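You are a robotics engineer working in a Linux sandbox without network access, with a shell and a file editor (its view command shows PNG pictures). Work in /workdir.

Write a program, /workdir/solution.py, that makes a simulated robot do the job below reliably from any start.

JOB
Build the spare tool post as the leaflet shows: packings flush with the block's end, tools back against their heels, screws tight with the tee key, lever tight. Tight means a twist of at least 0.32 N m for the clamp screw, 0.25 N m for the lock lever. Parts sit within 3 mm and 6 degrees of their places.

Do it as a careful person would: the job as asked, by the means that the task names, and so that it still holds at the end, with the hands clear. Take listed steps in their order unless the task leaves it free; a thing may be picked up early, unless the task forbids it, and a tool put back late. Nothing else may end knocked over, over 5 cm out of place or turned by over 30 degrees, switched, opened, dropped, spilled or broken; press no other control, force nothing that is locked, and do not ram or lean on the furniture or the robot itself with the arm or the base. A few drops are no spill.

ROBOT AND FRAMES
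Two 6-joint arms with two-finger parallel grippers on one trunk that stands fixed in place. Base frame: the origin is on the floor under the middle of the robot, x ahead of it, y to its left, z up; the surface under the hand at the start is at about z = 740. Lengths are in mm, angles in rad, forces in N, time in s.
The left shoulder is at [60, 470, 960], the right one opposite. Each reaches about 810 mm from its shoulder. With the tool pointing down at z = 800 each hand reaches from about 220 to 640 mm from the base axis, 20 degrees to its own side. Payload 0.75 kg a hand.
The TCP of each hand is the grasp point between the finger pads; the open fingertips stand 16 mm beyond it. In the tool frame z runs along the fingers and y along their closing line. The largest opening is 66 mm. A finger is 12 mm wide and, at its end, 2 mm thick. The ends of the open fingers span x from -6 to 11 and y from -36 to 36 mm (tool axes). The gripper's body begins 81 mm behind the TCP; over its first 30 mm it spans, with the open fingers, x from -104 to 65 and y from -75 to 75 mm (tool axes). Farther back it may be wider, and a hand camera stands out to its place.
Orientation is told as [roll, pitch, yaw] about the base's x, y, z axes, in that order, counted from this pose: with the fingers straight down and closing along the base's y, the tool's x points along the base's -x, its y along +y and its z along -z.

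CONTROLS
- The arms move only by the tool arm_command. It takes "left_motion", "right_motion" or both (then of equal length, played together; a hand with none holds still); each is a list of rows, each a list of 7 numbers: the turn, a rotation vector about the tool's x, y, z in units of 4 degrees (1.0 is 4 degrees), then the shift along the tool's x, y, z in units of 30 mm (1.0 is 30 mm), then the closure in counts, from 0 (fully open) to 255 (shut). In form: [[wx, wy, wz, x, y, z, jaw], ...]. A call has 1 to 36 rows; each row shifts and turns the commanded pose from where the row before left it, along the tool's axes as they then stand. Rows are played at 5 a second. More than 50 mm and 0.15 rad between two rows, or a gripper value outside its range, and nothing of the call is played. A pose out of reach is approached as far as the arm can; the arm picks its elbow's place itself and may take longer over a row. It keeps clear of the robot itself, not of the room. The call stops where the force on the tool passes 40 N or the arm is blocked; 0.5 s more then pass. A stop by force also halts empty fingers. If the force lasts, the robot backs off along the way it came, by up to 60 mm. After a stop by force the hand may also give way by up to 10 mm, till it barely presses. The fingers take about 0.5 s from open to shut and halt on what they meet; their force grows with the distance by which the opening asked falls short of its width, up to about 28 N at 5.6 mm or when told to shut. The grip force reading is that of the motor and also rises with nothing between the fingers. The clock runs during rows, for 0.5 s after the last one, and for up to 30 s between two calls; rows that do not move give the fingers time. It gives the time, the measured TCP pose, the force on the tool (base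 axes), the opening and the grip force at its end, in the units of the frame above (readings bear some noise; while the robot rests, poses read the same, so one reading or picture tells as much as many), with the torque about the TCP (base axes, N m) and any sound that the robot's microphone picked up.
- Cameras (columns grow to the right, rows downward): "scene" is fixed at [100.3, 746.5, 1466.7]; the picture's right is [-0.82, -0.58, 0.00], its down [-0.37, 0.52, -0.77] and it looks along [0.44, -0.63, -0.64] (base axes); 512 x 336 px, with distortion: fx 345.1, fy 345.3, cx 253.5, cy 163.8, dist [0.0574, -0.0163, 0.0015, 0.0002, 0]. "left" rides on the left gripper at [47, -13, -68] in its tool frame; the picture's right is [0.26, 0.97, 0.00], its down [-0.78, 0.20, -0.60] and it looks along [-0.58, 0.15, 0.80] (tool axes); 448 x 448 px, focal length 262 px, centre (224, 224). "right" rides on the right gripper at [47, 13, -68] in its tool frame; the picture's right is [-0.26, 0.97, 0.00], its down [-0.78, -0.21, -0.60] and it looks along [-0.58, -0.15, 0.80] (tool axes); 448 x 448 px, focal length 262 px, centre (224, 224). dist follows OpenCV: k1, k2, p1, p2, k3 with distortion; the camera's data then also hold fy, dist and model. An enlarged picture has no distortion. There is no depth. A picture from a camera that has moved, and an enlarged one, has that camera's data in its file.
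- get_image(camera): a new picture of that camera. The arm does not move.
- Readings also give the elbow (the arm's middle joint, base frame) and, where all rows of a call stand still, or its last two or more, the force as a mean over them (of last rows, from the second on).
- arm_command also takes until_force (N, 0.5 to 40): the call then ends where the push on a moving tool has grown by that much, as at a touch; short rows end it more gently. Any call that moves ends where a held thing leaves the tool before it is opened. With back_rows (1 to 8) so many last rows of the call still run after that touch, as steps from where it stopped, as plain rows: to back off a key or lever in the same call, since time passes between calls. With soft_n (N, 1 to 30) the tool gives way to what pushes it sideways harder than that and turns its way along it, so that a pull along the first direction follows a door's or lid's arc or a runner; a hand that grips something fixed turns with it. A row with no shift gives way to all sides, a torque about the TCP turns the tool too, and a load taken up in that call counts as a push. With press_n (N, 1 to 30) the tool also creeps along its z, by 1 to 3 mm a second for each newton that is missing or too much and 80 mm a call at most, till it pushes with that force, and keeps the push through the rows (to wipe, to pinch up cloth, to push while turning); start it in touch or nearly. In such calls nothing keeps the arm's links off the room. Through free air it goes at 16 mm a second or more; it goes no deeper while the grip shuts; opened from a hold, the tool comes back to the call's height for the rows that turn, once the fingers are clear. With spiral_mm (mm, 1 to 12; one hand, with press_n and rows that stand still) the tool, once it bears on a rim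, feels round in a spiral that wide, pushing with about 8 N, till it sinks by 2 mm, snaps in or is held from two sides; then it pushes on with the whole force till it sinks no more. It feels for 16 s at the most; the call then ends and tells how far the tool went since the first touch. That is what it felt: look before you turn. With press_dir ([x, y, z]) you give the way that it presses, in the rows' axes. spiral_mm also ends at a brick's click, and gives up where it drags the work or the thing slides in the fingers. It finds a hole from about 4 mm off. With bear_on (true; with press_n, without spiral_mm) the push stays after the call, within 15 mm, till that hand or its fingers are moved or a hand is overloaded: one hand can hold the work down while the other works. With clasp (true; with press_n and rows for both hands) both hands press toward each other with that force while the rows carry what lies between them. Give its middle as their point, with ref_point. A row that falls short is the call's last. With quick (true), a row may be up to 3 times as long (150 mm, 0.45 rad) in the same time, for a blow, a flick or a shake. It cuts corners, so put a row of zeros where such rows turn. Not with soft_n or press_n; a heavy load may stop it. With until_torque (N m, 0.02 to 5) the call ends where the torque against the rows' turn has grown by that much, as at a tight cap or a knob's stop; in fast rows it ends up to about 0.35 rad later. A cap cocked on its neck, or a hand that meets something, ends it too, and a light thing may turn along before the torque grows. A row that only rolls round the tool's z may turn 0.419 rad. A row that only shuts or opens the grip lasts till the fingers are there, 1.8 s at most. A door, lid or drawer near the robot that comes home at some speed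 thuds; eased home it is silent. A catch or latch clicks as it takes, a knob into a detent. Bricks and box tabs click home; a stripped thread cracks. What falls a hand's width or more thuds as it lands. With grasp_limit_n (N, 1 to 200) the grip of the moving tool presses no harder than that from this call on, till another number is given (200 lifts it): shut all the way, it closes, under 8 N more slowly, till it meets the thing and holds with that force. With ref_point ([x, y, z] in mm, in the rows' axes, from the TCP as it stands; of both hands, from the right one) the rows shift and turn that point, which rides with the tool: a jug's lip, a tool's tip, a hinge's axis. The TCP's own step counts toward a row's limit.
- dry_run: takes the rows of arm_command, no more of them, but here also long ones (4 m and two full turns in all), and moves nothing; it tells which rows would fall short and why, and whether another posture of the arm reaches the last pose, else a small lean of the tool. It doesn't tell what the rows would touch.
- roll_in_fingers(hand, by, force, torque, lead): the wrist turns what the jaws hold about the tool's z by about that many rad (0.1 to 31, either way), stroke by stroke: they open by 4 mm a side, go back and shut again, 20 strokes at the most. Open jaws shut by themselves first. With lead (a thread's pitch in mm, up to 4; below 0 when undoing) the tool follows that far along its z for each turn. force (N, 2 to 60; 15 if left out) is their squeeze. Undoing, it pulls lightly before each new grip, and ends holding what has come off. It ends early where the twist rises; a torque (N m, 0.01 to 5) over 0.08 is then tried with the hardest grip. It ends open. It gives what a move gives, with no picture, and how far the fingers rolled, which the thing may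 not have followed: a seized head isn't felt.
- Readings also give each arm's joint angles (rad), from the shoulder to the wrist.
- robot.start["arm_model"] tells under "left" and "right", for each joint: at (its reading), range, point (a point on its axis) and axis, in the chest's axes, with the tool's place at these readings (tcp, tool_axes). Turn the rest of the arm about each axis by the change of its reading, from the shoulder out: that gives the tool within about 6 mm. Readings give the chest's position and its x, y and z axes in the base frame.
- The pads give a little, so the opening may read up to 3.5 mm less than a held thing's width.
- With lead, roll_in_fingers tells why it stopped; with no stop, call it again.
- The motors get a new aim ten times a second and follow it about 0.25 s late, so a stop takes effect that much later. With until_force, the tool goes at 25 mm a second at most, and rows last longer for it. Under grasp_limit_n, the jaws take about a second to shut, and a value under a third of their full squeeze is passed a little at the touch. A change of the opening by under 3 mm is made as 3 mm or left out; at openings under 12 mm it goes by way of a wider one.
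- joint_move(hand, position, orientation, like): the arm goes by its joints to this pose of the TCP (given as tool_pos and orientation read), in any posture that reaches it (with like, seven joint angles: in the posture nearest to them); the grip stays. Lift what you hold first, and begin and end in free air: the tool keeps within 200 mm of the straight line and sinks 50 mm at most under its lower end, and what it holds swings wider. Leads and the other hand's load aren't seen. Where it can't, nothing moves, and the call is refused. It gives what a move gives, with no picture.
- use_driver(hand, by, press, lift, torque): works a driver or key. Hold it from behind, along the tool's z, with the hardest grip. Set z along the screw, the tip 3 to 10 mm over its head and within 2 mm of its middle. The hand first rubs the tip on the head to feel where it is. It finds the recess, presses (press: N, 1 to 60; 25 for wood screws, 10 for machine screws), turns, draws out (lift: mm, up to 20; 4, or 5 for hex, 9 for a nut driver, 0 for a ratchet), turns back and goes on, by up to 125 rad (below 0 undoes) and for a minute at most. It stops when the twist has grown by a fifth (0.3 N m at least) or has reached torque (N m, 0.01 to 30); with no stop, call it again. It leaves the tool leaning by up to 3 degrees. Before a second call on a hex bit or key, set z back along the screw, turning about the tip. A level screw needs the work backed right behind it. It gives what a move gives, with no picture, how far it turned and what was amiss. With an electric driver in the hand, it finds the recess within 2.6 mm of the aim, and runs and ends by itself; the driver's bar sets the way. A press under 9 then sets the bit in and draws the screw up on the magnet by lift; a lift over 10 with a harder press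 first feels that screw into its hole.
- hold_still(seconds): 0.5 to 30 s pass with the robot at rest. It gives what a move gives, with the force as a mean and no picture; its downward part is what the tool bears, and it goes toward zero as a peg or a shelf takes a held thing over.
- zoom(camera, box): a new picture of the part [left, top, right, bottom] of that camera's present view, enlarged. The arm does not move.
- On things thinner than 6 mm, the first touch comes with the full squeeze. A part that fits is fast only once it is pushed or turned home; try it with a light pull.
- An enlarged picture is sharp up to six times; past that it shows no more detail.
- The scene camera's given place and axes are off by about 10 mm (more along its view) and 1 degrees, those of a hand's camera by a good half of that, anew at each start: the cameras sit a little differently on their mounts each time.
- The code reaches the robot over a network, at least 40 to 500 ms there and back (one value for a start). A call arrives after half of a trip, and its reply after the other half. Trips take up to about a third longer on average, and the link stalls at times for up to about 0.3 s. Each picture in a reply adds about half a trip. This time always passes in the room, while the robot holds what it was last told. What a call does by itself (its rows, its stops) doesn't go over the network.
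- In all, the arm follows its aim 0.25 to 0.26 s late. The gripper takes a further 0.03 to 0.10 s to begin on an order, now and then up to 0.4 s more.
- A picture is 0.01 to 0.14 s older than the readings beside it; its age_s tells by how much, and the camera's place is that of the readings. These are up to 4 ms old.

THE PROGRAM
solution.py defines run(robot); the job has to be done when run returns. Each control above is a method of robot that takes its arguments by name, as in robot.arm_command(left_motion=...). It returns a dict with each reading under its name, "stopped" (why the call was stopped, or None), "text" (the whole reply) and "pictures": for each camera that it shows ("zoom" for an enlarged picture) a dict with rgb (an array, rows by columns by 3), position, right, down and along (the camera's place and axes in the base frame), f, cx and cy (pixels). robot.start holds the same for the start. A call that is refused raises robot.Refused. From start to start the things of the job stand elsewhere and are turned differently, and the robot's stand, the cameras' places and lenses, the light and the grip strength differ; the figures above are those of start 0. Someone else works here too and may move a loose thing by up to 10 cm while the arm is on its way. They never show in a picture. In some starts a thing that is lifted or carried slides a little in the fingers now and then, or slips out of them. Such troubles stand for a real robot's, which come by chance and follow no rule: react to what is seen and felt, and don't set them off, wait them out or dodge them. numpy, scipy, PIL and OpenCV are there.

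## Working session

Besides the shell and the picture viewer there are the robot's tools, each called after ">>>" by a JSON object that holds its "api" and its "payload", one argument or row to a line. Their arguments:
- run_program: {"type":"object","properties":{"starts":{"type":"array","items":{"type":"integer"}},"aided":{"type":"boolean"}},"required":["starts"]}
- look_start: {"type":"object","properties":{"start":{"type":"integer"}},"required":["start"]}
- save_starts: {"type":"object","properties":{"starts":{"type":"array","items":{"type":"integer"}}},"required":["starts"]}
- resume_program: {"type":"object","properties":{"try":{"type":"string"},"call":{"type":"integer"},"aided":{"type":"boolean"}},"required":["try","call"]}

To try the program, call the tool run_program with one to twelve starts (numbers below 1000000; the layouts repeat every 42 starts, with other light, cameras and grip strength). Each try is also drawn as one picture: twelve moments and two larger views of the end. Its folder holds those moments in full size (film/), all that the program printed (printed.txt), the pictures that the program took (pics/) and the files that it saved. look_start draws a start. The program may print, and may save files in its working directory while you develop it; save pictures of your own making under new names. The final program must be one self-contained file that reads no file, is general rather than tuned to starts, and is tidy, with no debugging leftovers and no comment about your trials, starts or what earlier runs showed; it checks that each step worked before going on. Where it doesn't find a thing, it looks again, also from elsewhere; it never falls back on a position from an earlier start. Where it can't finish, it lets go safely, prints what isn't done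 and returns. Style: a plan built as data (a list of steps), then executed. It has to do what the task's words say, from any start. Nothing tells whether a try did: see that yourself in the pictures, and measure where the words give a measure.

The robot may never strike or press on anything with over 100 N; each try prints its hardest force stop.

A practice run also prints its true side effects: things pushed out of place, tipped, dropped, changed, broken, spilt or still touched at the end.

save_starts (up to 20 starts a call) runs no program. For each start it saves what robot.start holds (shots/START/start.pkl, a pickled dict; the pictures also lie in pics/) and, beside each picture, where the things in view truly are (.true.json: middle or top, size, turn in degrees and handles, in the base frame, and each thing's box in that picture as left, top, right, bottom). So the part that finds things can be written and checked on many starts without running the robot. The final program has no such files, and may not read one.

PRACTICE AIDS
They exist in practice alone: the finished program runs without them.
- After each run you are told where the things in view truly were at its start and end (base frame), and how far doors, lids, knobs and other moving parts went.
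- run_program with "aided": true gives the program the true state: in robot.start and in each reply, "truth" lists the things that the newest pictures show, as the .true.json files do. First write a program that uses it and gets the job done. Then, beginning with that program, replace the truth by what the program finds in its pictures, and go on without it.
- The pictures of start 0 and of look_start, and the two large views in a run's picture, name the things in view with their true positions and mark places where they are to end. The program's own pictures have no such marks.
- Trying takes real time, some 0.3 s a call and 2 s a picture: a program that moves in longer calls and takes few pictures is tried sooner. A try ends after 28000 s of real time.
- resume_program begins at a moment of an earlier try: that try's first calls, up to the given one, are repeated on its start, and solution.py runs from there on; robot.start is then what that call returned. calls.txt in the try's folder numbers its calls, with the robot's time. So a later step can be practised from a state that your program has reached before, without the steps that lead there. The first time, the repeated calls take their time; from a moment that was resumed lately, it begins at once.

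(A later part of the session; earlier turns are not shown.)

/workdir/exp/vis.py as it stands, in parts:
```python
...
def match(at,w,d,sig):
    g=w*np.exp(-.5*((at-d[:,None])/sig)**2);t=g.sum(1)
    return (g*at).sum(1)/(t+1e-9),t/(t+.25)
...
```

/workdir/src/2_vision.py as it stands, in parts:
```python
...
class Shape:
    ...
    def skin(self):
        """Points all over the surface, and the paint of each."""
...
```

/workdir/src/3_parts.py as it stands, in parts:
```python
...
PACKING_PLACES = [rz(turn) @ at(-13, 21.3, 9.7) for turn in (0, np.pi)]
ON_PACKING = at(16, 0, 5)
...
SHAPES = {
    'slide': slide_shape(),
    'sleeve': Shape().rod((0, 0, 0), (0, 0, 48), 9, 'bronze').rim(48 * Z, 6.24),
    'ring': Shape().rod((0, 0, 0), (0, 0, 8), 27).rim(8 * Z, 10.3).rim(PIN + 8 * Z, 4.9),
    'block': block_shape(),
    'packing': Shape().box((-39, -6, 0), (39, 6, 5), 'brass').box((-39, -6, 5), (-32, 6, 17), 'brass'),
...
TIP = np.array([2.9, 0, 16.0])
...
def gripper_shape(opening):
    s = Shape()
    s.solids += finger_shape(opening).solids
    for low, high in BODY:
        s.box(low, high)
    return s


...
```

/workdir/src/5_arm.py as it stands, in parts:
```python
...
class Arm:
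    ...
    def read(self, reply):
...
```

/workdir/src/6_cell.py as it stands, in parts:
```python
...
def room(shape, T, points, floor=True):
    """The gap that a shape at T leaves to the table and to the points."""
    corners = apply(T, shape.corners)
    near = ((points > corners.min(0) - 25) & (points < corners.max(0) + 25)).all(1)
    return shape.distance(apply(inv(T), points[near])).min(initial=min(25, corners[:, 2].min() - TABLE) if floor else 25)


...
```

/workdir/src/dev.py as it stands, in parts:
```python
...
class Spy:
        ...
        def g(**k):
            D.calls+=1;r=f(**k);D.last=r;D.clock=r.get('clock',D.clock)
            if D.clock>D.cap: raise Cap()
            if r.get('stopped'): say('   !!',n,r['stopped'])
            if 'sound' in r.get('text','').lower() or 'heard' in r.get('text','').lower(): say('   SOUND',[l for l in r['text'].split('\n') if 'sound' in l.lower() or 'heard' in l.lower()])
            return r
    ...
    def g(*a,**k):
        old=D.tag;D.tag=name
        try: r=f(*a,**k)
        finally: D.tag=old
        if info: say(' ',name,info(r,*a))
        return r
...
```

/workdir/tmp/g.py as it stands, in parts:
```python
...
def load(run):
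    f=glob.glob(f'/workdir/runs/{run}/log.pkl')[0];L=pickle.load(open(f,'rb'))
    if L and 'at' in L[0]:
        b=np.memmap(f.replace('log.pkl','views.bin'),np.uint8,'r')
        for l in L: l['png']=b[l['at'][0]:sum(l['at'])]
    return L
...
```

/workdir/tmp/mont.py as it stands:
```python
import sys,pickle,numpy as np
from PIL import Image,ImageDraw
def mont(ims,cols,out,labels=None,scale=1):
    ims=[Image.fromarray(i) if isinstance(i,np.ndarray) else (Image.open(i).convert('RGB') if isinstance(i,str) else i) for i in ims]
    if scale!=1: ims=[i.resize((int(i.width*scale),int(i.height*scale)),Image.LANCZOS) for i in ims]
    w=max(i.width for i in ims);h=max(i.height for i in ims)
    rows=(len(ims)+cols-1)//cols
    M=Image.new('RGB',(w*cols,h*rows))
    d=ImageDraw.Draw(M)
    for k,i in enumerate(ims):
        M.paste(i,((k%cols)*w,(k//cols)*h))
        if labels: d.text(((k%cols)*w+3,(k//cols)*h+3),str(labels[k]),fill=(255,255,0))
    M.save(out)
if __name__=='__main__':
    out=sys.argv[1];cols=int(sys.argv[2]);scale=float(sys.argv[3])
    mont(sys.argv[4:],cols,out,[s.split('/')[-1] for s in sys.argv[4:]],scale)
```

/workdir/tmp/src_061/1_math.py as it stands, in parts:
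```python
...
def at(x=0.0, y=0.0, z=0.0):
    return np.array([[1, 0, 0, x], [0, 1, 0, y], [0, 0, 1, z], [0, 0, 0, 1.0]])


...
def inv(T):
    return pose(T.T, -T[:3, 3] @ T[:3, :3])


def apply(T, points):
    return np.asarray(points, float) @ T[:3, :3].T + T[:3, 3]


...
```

View /workdir/tmp/m.png

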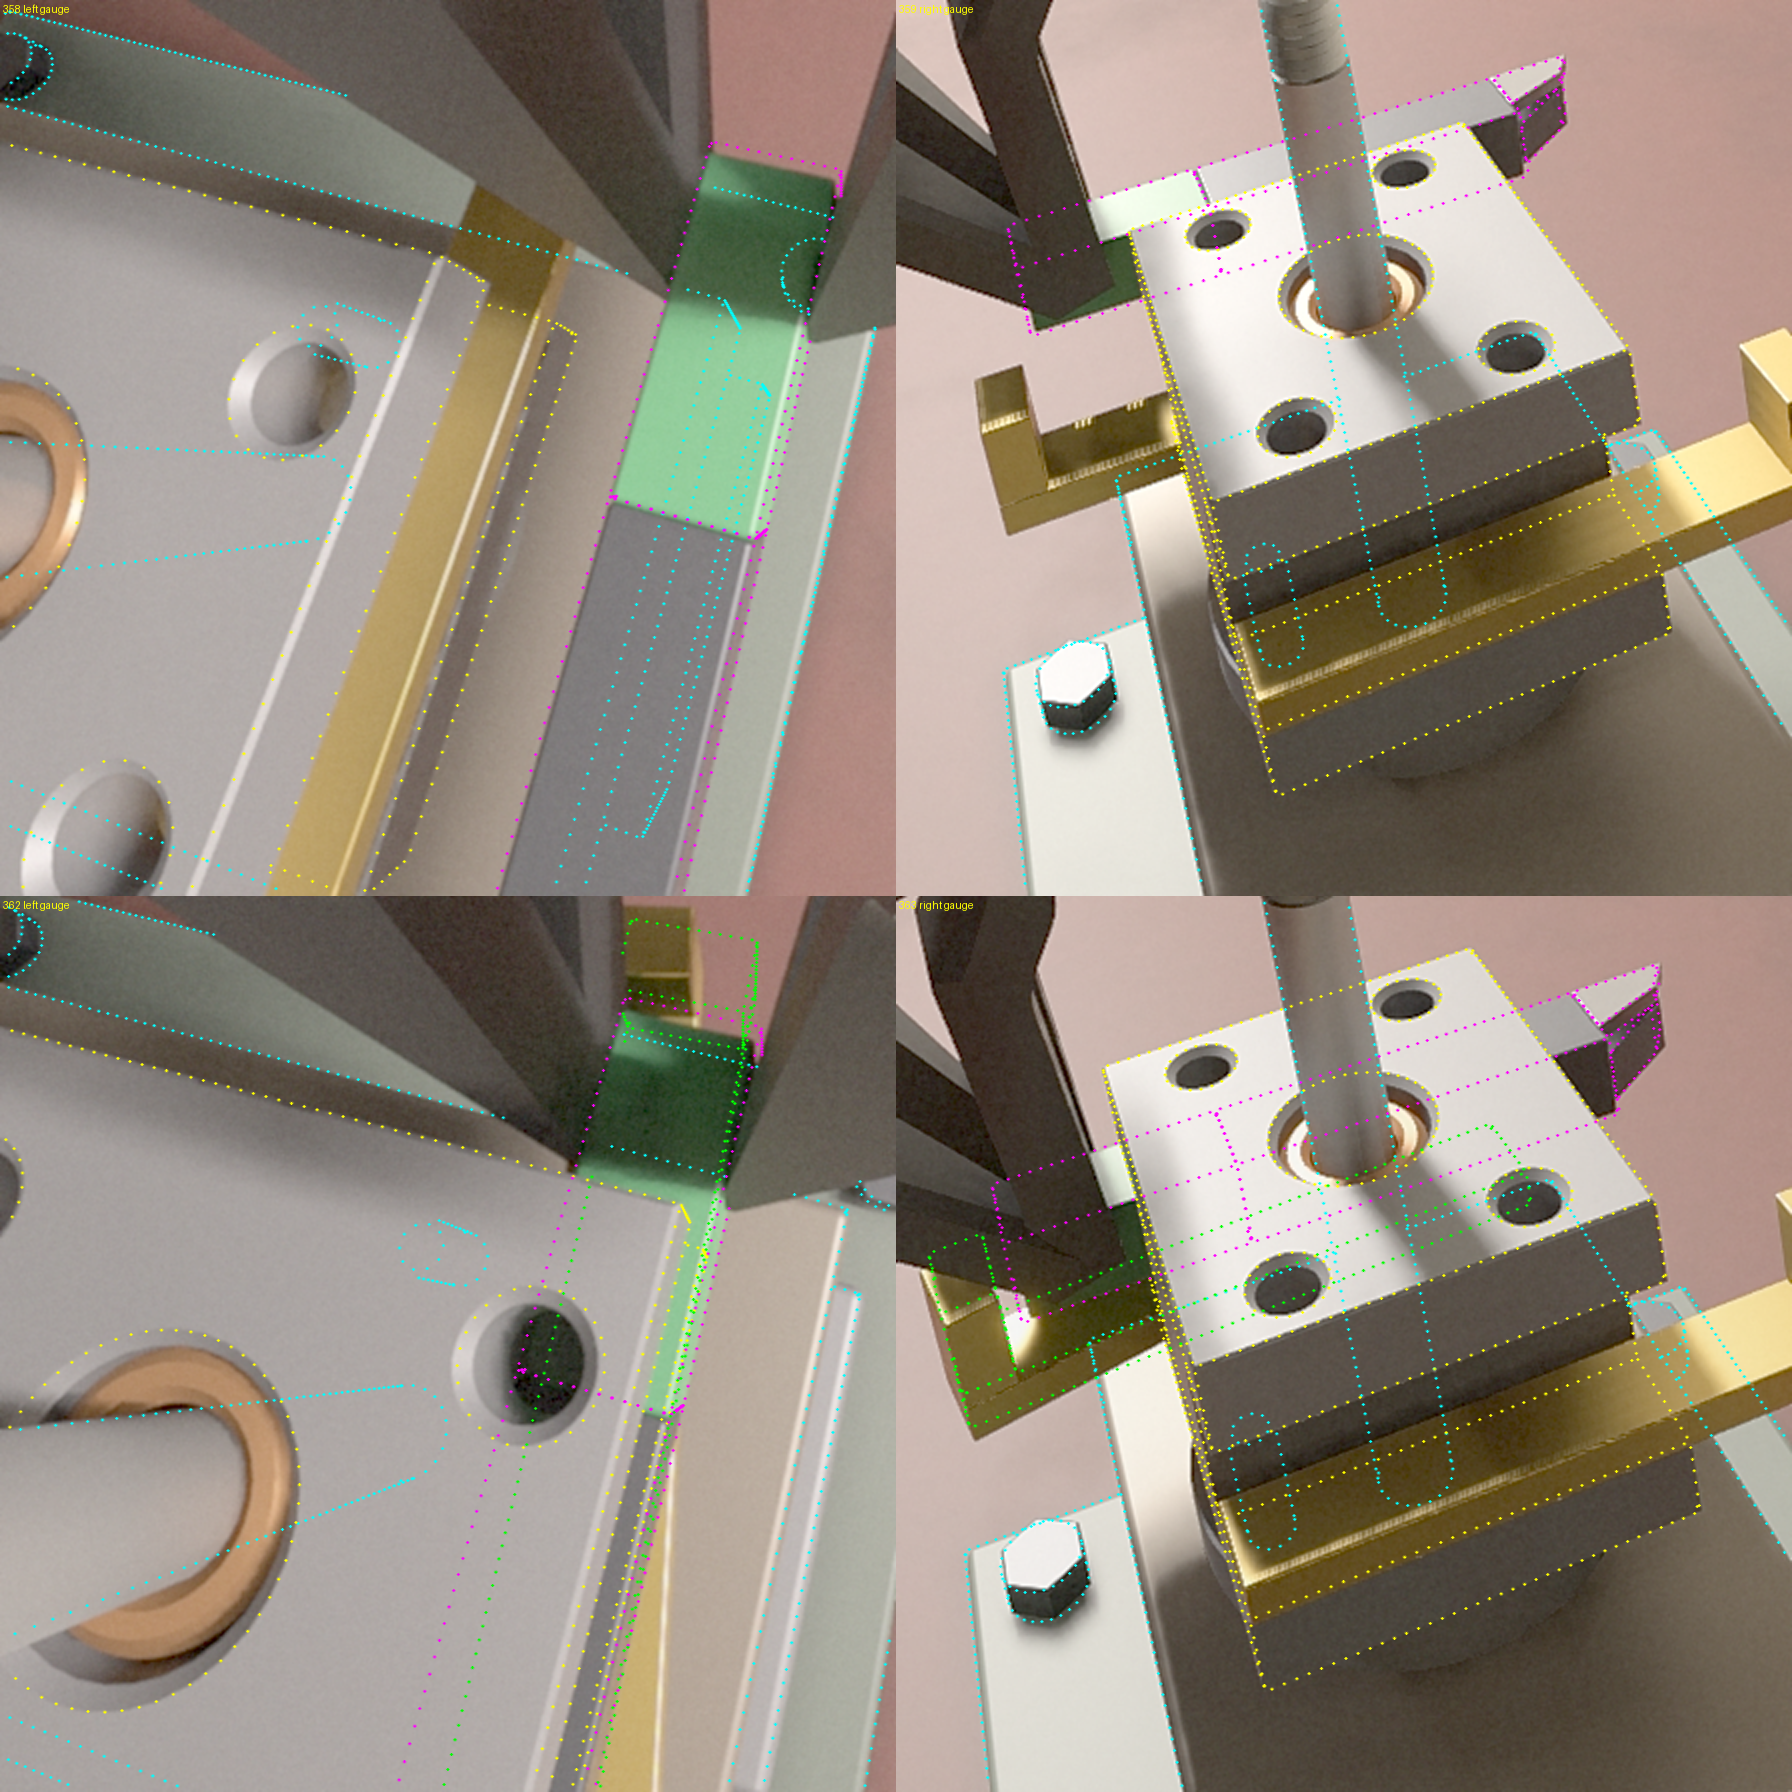

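```bash
cd /workdir && cat > tmp/gr.py <<'EOF'
exec(open('/workdir/tmp/g.py').read())
import os,re
for d in sorted(glob.glob('runs/058_*')+glob.glob('runs/061_*')+glob.glob('runs/063_*')):
    if not os.path.exists(d+'/log.pkl'): continue
    L=load(os.path.basename(d));txt=open(d+'/log.txt').read().split('\n');step=None;last=None
    for line in txt:
        m=re.match(r'\s*(\d+)\s+\d+s (.*)',line)
        if not m: continue
        if '#####' in line: step=m[2][6:]
        if 'take tool' in line: last=(int(m[1]),line.split('take tool')[1].split()[0])
        if 'lined tool' in line and step=='put tool 1 in' and last:
            l=[l for l in L if last[0]<l['call']<=int(m[1]) and l['side']==last[1] and any(f[0]=='tool' for f in l['fits'])][0]
            f=max([f for f in l['fits'] if f[0]=='tool'],key=lambda f:f[2]);Gm=inv(f[1])@l['pose'];p=apply(Gm,TIP)
            sh=gripper_shape(12);B=SHAPES['block'].skin[0];K=apply(PACKING_PLACES[0],SHAPES['packing'].skin[0]);row=[]
            for e in (1.5,2.8,4,5):
                T=PACKING_PLACES[0]@ON_PACKING@at(e,0,2.3)@Gm
                row.append(tuple(round(float(min(room(sh,at(y=y)@T,o,False) for y in (0,3,6,9,13))),1) for o in (K,B)))
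            print(d[5:],m[1],last[1][0],p.round(1),'tilt',round(np.degrees(np.arctan2(Gm[0,2],-Gm[2,2]))),'back' if Gm[0,0]<0 else 'front',row);last=None
EOF
python tmp/gr.py
```

```text
061_start42 369 l [-39.6   0.2   9.8] tilt 38 back [(1.5, 4.7), (2.4, 3.5), (3.2, 2.4), (3.8, 1.4)]
061_start44 329 l [-40.2  -0.5   6.2] tilt 15 front [(1.0, 5.0), (2.0, 3.7), (3.0, 2.5), (3.8, 1.6)]
061_start50 549 l [-39.3   0.5   9.2] tilt 15 front [(2.9, 4.1), (3.9, 2.8), (4.8, 1.6), (5.6, 0.6)]
061_start50 621 l [-39.4   0.    7.1] tilt 23 back [(1.8, 4.2), (2.9, 2.9), (3.9, 1.7), (4.7, 0.7)]
061_start50 693 l [-38.9   0.3   6.2] tilt 23 back [(1.8, 3.6), (2.8, 2.5), (3.8, 1.3), (4.6, 0.3)]
061_start53 415 l [-36.8  -0.3   7. ] tilt 31 back [(2.5, 1.9), (3.4, 1.2), (4.3, 0.2), (5.0, -0.8)]
061_start54 338 l [-39.8   0.3   7.4] tilt 23 front [(0.9, 4.9), (1.9, 3.6), (2.7, 2.5), (3.5, 1.5)]
061_start58 357 l [-39.6   0.8   6.8] tilt 15 front [(1.7, 4.5), (2.8, 3.2), (3.8, 2.1), (4.6, 1.1)]
063_start128 360 l [-38.   -0.9   5.1] tilt 16 front [(1.9, 2.8), (2.9, 1.5), (3.9, 0.4), (4.7, -0.6)]
063_start128 412 l [-38.2  -0.9   7.8] tilt 25 back [(3.1, 3.0), (4.2, 1.9), (5.2, 0.8), (6.0, -0.2)]
063_start129 303 l [-40.1  -0.1   6.9] tilt 22 front [(0.3, 5.0), (1.3, 4.0), (2.2, 2.8), (2.9, 1.8)]
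063_start131 333 l [-37.2  -1.    7.7] tilt 38 back [(1.4, 3.0), (2.3, 1.8), (3.1, 0.7), (3.7, -0.3)]
063_start134 373 l [-39.6  -0.3   4.5] tilt 15 front [(0.4, 4.4), (1.4, 3.1), (2.4, 2.0), (3.2, 1.0)]
063_start136 439 l [-38.8  -1.3   8.5] tilt 30 back [(2.1, 4.0), (3.1, 2.9), (4.0, 1.8), (4.7, 0.8)]
063_start138 375 l [-38.2   0.    6.1] tilt 23 back [(2.3, 3.1), (3.3, 1.8), (4.3, 0.6), (5.2, -0.4)]
063_start142 454 l [33.3 -1.6  3.3] tilt 1 back [(7.7, 1.9), (9.0, 3.2), (10.2, 4.4), (11.1, 5.3)]
```

```bash
cd /workdir && W=200 ./L 063_start134 1120 1320 | cut -c1-220; echo; W=200 ./L 063_start136 1040 1263 | grep -v "wrench\|peck"| cut -c1-220
```

```text
/workdir/runs/063_start134
1124 2723s peck [0.6 1.04 0.] [-0.24 0.18 2.64] (rot [-0.23 -0.77 -0.17] mm [2.88 -1.25 -0.55])
1125 2726s peck [0.6 1.04 0.] [-0.24 0.18 2.64] (rot [-0.4 -0.68 -0.19] mm [1.71 -1.23 -0.71])
1128 2730s (rot [-0.02 -0.11 -0.25] mm [1.58 1.39 10.16]) block[460, 79, 823]y-94t0 screw[472, 57, 844]y-43t0 e key[474, 57, 923]y-14t0
1131 2738s peck [-0.6 1.04 0.] [0.24 0.32 3.16] (rot [0.21 -0.23 -0.04] mm [0.39 0.56 -5.46])
1132 2740s wrench 6 [1.3, -1.3, 1.5] [0.26, 0.1, 0.08] 12.8
1133 2742s wrench 12 [-1.9, 1.9, -1.3] [-0.04, -0.19, 0.11] 12.8
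1134 2743s wrench 18 [-1.1, 1.4, 0.6] [-0.01, -0.14, 0.28] 13.0
1135 2745s wrench 24 [2.4, -3.7, 2.8] [0.35, 0.25, 0.47] 13.0
1136 2747s wrench 26 [-1.2, 1.1, 2.0] [-0.21, -0.19, 0.46] 13.0
1137 2749s wrench 28 [-2.5, 2.5, -2.8] [-0.28, -0.33, 0.37] 13.1
1138 2751s wrench 34 [-1.6, 0.2, 0.5] [-0.23, -0.01, 0.44] 13.3
1139 2752s wrench 36 [2.7, -2.4, 3.4] [0.33, 0.37, 0.49] 13.3
1140 2754s wrench 38 [-0.7, -0.3, 0.5] [-0.01, -0.03, 0.57] 13.5
1141 2756s wrench 40 [1.8, -2.6, -0.5] [0.1, 0.06, 0.53] 13.7
1142 2758s wrench 42 [2.4, -0.9, 3.7] [0.26, 0.24, 0.69] 14.0
1143 2760s wrench 44 [-0.5, -0.7, 0.3] [0.02, -0.12, 0.79] 14.8
1144 2763s ##### put the key back
1148 2774s look key block 1.87 [547.7 -322.2 741.1 | 0.2 -0.6 114.3]
1148 2774s inspect key block True [547.7 -322.2 741.1 | 0.2 -0.6 114.3] (rot [0.01 0.75 -90.76] mm [-0.99 -0.86 0.11])
1148 2774s pass left [410.0 0.0 840.0 | 0.0 0.0 -45.0] 6.0 [3.6 -6.2 56.1 | -180.0 67.5 -60.0]
1161 2805s stand [548.5 -323.9 740.9 | -0.3 -0.1 114.5] [548.3 -324.2 741.1 | 0.2 -0.6 114.3] [474.5 -345.9 793.1 | 1.5 0.5 -66.0] block[460, 79, 823]y-94t0 screw[448, 101, 844]y-148t0 screw[445, 59, 
1165 2811s (rot [-2.24 2.02 1.17] mm [-1.9 -3.36 11.89]) block[460, 79, 823]y-94t0 screw[448, 101, 844]y-148t0 screw[472, 57, 844]y-67t0 screw[476, 99, 844]y112t0 e key[555, -322, 838]y-63t3
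1169 2820s peck [0. 0. 0.] [-0.39 -0.07 1.73] (rot [0.02 -0.03 -0.06] mm [1.47 -0.75 -10.71])
1170 2823s down (rot [-0.16 -0.06 -0.14] mm [0.22 -0.77 0.79])
1176 2839s look key 1.34 [549.8 -322.6 746.9 | -2.7 -0.2 -65.0]
1176 2839s inspect key True [549.8 -322.6 746.9 | -2.7 -0.2 -65.0] (rot [-1.14 2.44 0.73] mm [1.14 2.06 -0.75])
1176 2839s ##### square the block
1180 2848s yaw -4.49454412496742 (-94.0, 0, [[-13.6, 22.1], [14.5, -21.0], [3.5, 22.3], [-1.5, -22.2]])
1197 2880s yaw 1.3330364366155552 (-89.0, 0, [[-13.6, 21.2], [14.6, -21.3], [2.4, 22.0], [-1.4, -22.0]])
1197 2880s ##### put the collar on
1201 2889s look collar 1.59 [579.4 -190.1 740.7 | -0.1 -0.0 0.0]
1201 2889s inspect collar True [579.4 -190.1 740.7 | -0.1 -0.0 0.0] (rot [0.01 -0.03 0.] mm [0.53 0.96 0.12])
1214 2919s take collar right skew 0 moved (rot [0.06 0.58 -0.03] mm [-1.11 -1.27 0.02]) opening 23.0 of 24 tilt 52 score 0.82
1225 2947s lined collar [1.3 0.71 -0.42] [-0.26 -1.6 -7.81] left [-0.48 -0.25 -0.8]
1226 2950s entry [-0.18 0.41 -2.57] [-2.3, -0.3, -2.0]
1230 2955s seated (rot [1.07 -1.51 0.05] mm [0.34 0.16 8.96]) [-4.2, -3.7, 1.5]
1236 2969s released (rot [0.33 -0.49 0.6] mm [0.19 0.54 1.01]) ([460.0, 80.0, 858.0], -140.0, 0)
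1236 2969s ##### put the washer on
1240 2979s look washer 1.25 [511.0 -222.4 758.8 | 0.4 -0.1 0.0]
1240 2979s inspect washer True [511.0 -222.4 758.8 | 0.4 -0.1 0.0] (rot [0.43 -0.09 0.04] mm [-0.42 0.64 -1.16])
1253 3011s take washer right skew 0 moved (rot [-0.98 1.08 0.1] mm [0.11 -0.6 1.24]) opening 26.6 of 28 tilt 52 score 0.72
1264 3032s lined washer [-1.82 0.9 0.1] [-1.33 0.38 -11.36] left [0.16 -1.11 -3.36]
1265 3035s entry [-0.98 -0.88 -9.28] [-3.3, -4.1, 3.2]
1266 3039s entry [-0.59 -0.36 -2.34] [1.3, 0.3, -0.2]
1269 3041s seated (rot [-3.41 0.74 -0.13] mm [0.35 0.62 3.89]) [-3.9, -6.0, 1.5]
1274 3049s released (rot [-0.49 0.11 0.01] mm [-0.17 -0.24 0.73]) ([460.0, 80.0, 875.0], -52.0, 0)
1274 3049s ##### run the lever down
1278 3060s look lever 1.28 [709.7 -161.5 756.1 | -91.2 8.5 126.1]
1278 3060s inspect lever True [709.7 -161.5 756.1 | -91.2 8.5 126.1] (rot [-0.14 0.03 -0.34] mm [0.17 -0.18 -0.3])
   TB put_on_lever,start_thread,fetch,plan_transfer Trouble: there is no way to take the lever to its place
1287 3087s look lever 1.28 [709.3 -161.5 756.3 | -91.1 8.2 126.2]
1287 3087s inspect lever True [709.3 -161.5 756.3 | -91.1 8.2 126.2] (rot [0.16 0.24 0.11] mm [-0.34 -0. 0.18])
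   TB put_on_lever,start_thread,fetch,take,close_on,check_hold Slip: the lever is not in the fingers
1304 3132s look lever 1.26 [708.2 -158.7 756.6 | -91.8 7.8 125.8]
1304 3132s inspect lever True [708.2 -158.7 756.6 | -91.8 7.8 125.8] (rot [0.21 -0.29 -0.84] mm [-2.11 3.53 1.11])
   TB put_on_lever,start_thread,fetch,plan_transfer Trouble: there is no way to take the lever to its place
1312 3155s look lever 1.28 [708.6 -158.3 756.1 | -92.0 7.7 126.0]
1312 3155s inspect lever True [708.6 -158.3 756.1 | -92.0 7.7 126.0] (rot [0.21 -0.17 0.18] mm [0.44 0.37 -0.44])
   TB put_on_lever,start_thread,fetch,plan_transfer Trouble: there is no way to take the lever to its place
1316 3167s real 2623 cpu 235

/workdir/runs/063_start136
1047 2549s take key right skew 0 moved (rot [-0.66 0.06 -1.14] mm [-0.31 -1.99 -1.35]) opening 13.0 of 14.0 tilt 51 score 0.77
1052 2564s (rot [0.82 -0.37 0.24] mm [7.05 0.38 13.02]) block[460, 31, 823]y94t0 e key[451, 52, 924]y-131t1
1074 2613s (rot [0.78 0.31 8.06] mm [-0.99 1.54 7.28]) block[460, 29, 823]y86t0 e key[446, 52, 920]y-109t1
1084 2634s (rot [-0.98 -0.4 -1.24] mm [0.87 -1. 12.24]) block[460, 29, 823]y86t0 screw[447, 51, 844]y104t0 e key[447, 51, 924]y-118t1
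1095 2656s (rot [-0.06 0.06 0.02] mm [1.53 -0.66 10.56]) block[460, 29, 823]y86t0 e key[449, 51, 922]y-117t0
1106 2678s (rot [0.7 -0.01 1.41] mm [0.26 1.35 9.86]) block[460, 29, 823]y86t0 e key[447, 52, 921]y-115t1
1117 2700s (rot [-1.12 0.16 -1.95] mm [-0.15 -0.62 11.35]) block[460, 29, 823]y86t0 e key[447, 52, 923]y-118t1
1131 2734s ##### tighten screw 2
1131 2734s spans [125. 95.]
1135 2742s (rot [0.44 0.16 0.4] mm [1.17 1.14 11.74]) block[460, 29, 823]y86t0 e key[445, 10, 925]y-113t0
1144 2760s (rot [-0.24 -0.41 -0.53] mm [1.21 -0.05 10.88]) block[460, 29, 823]y86t0 e key[444, 9, 924]y-114t1
1165 2805s ##### tighten screw 3
1165 2805s spans [125. 95.]
1169 2814s (rot [0.94 -0.55 1.77] mm [0.28 -0.57 13.78]) block[460, 29, 823]y86t0 e key[475, 49, 925]y-122t1
1191 2860s ##### tighten screw 4
1191 2860s spans [125. 95.]
1196 2873s (rot [0.48 0.38 0.25] mm [-2.72 2.41 7.82]) block[460, 29, 823]y86t0 e key[469, 9, 921]y-99t1
1216 2916s ##### put the key back
   TB stow_key,locate,is_there,_i,inspect,look_from_above,travel,arrive,follow,send Stop: the left arm was stopped: a pose is out of reach
   TB recover,travel,arrive,follow Trouble: the left arm does not get where it is sent
   TB stow_key,locate,is_there,_i,inspect,look_from_above,travel,arrive,follow,send Stop: the left arm was stopped: a pose is out of reach
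   TB recover,travel,arrive,follow,send Stop: the left arm was stopped: a pose is out of reach
   TB recover,travel,arrive,follow Trouble: the left arm does not get where it is sent
   TB stow_key,locate,is_there,_i,inspect,look_from_above,travel,arrive,follow,send Stop: the left arm was stopped: a pose is out of reach
   TB recover,travel,arrive,follow Trouble: the left arm does not get where it is sent
   TB stow_key,locate,is_there,_i,inspect,look_from_above,travel Trouble: the left arm has no free way
   TB recover,stow_key,locate,is_there,_i,inspect,look_from_above,travel Trouble: the left arm has no free way
   TB recover,stow_key,locate,is_there,_i,inspect,look_from_above,travel,arrive,follow,send Stop: the left arm was stopped: a pose is out of reach
   TB recover,stow_key,locate,is_there,_i,inspect,look_from_above,travel,arrive,follow,send Stop: the left arm was stopped: a pose is out of reach
1260 3020s SOUND ['heard: thud']
1261 3022s SOUND ['heard: thud']
   TB recover,travel,make_room,travel,make_room,travel,make_room,travel,make_room,travel,make_room,travel,make_room,travel,make_room,travel,make_room,travel,make_room,travel,make_room,travel,make_room,travel,make_room,tr
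1263 3024s real 2675 cpu 260
```

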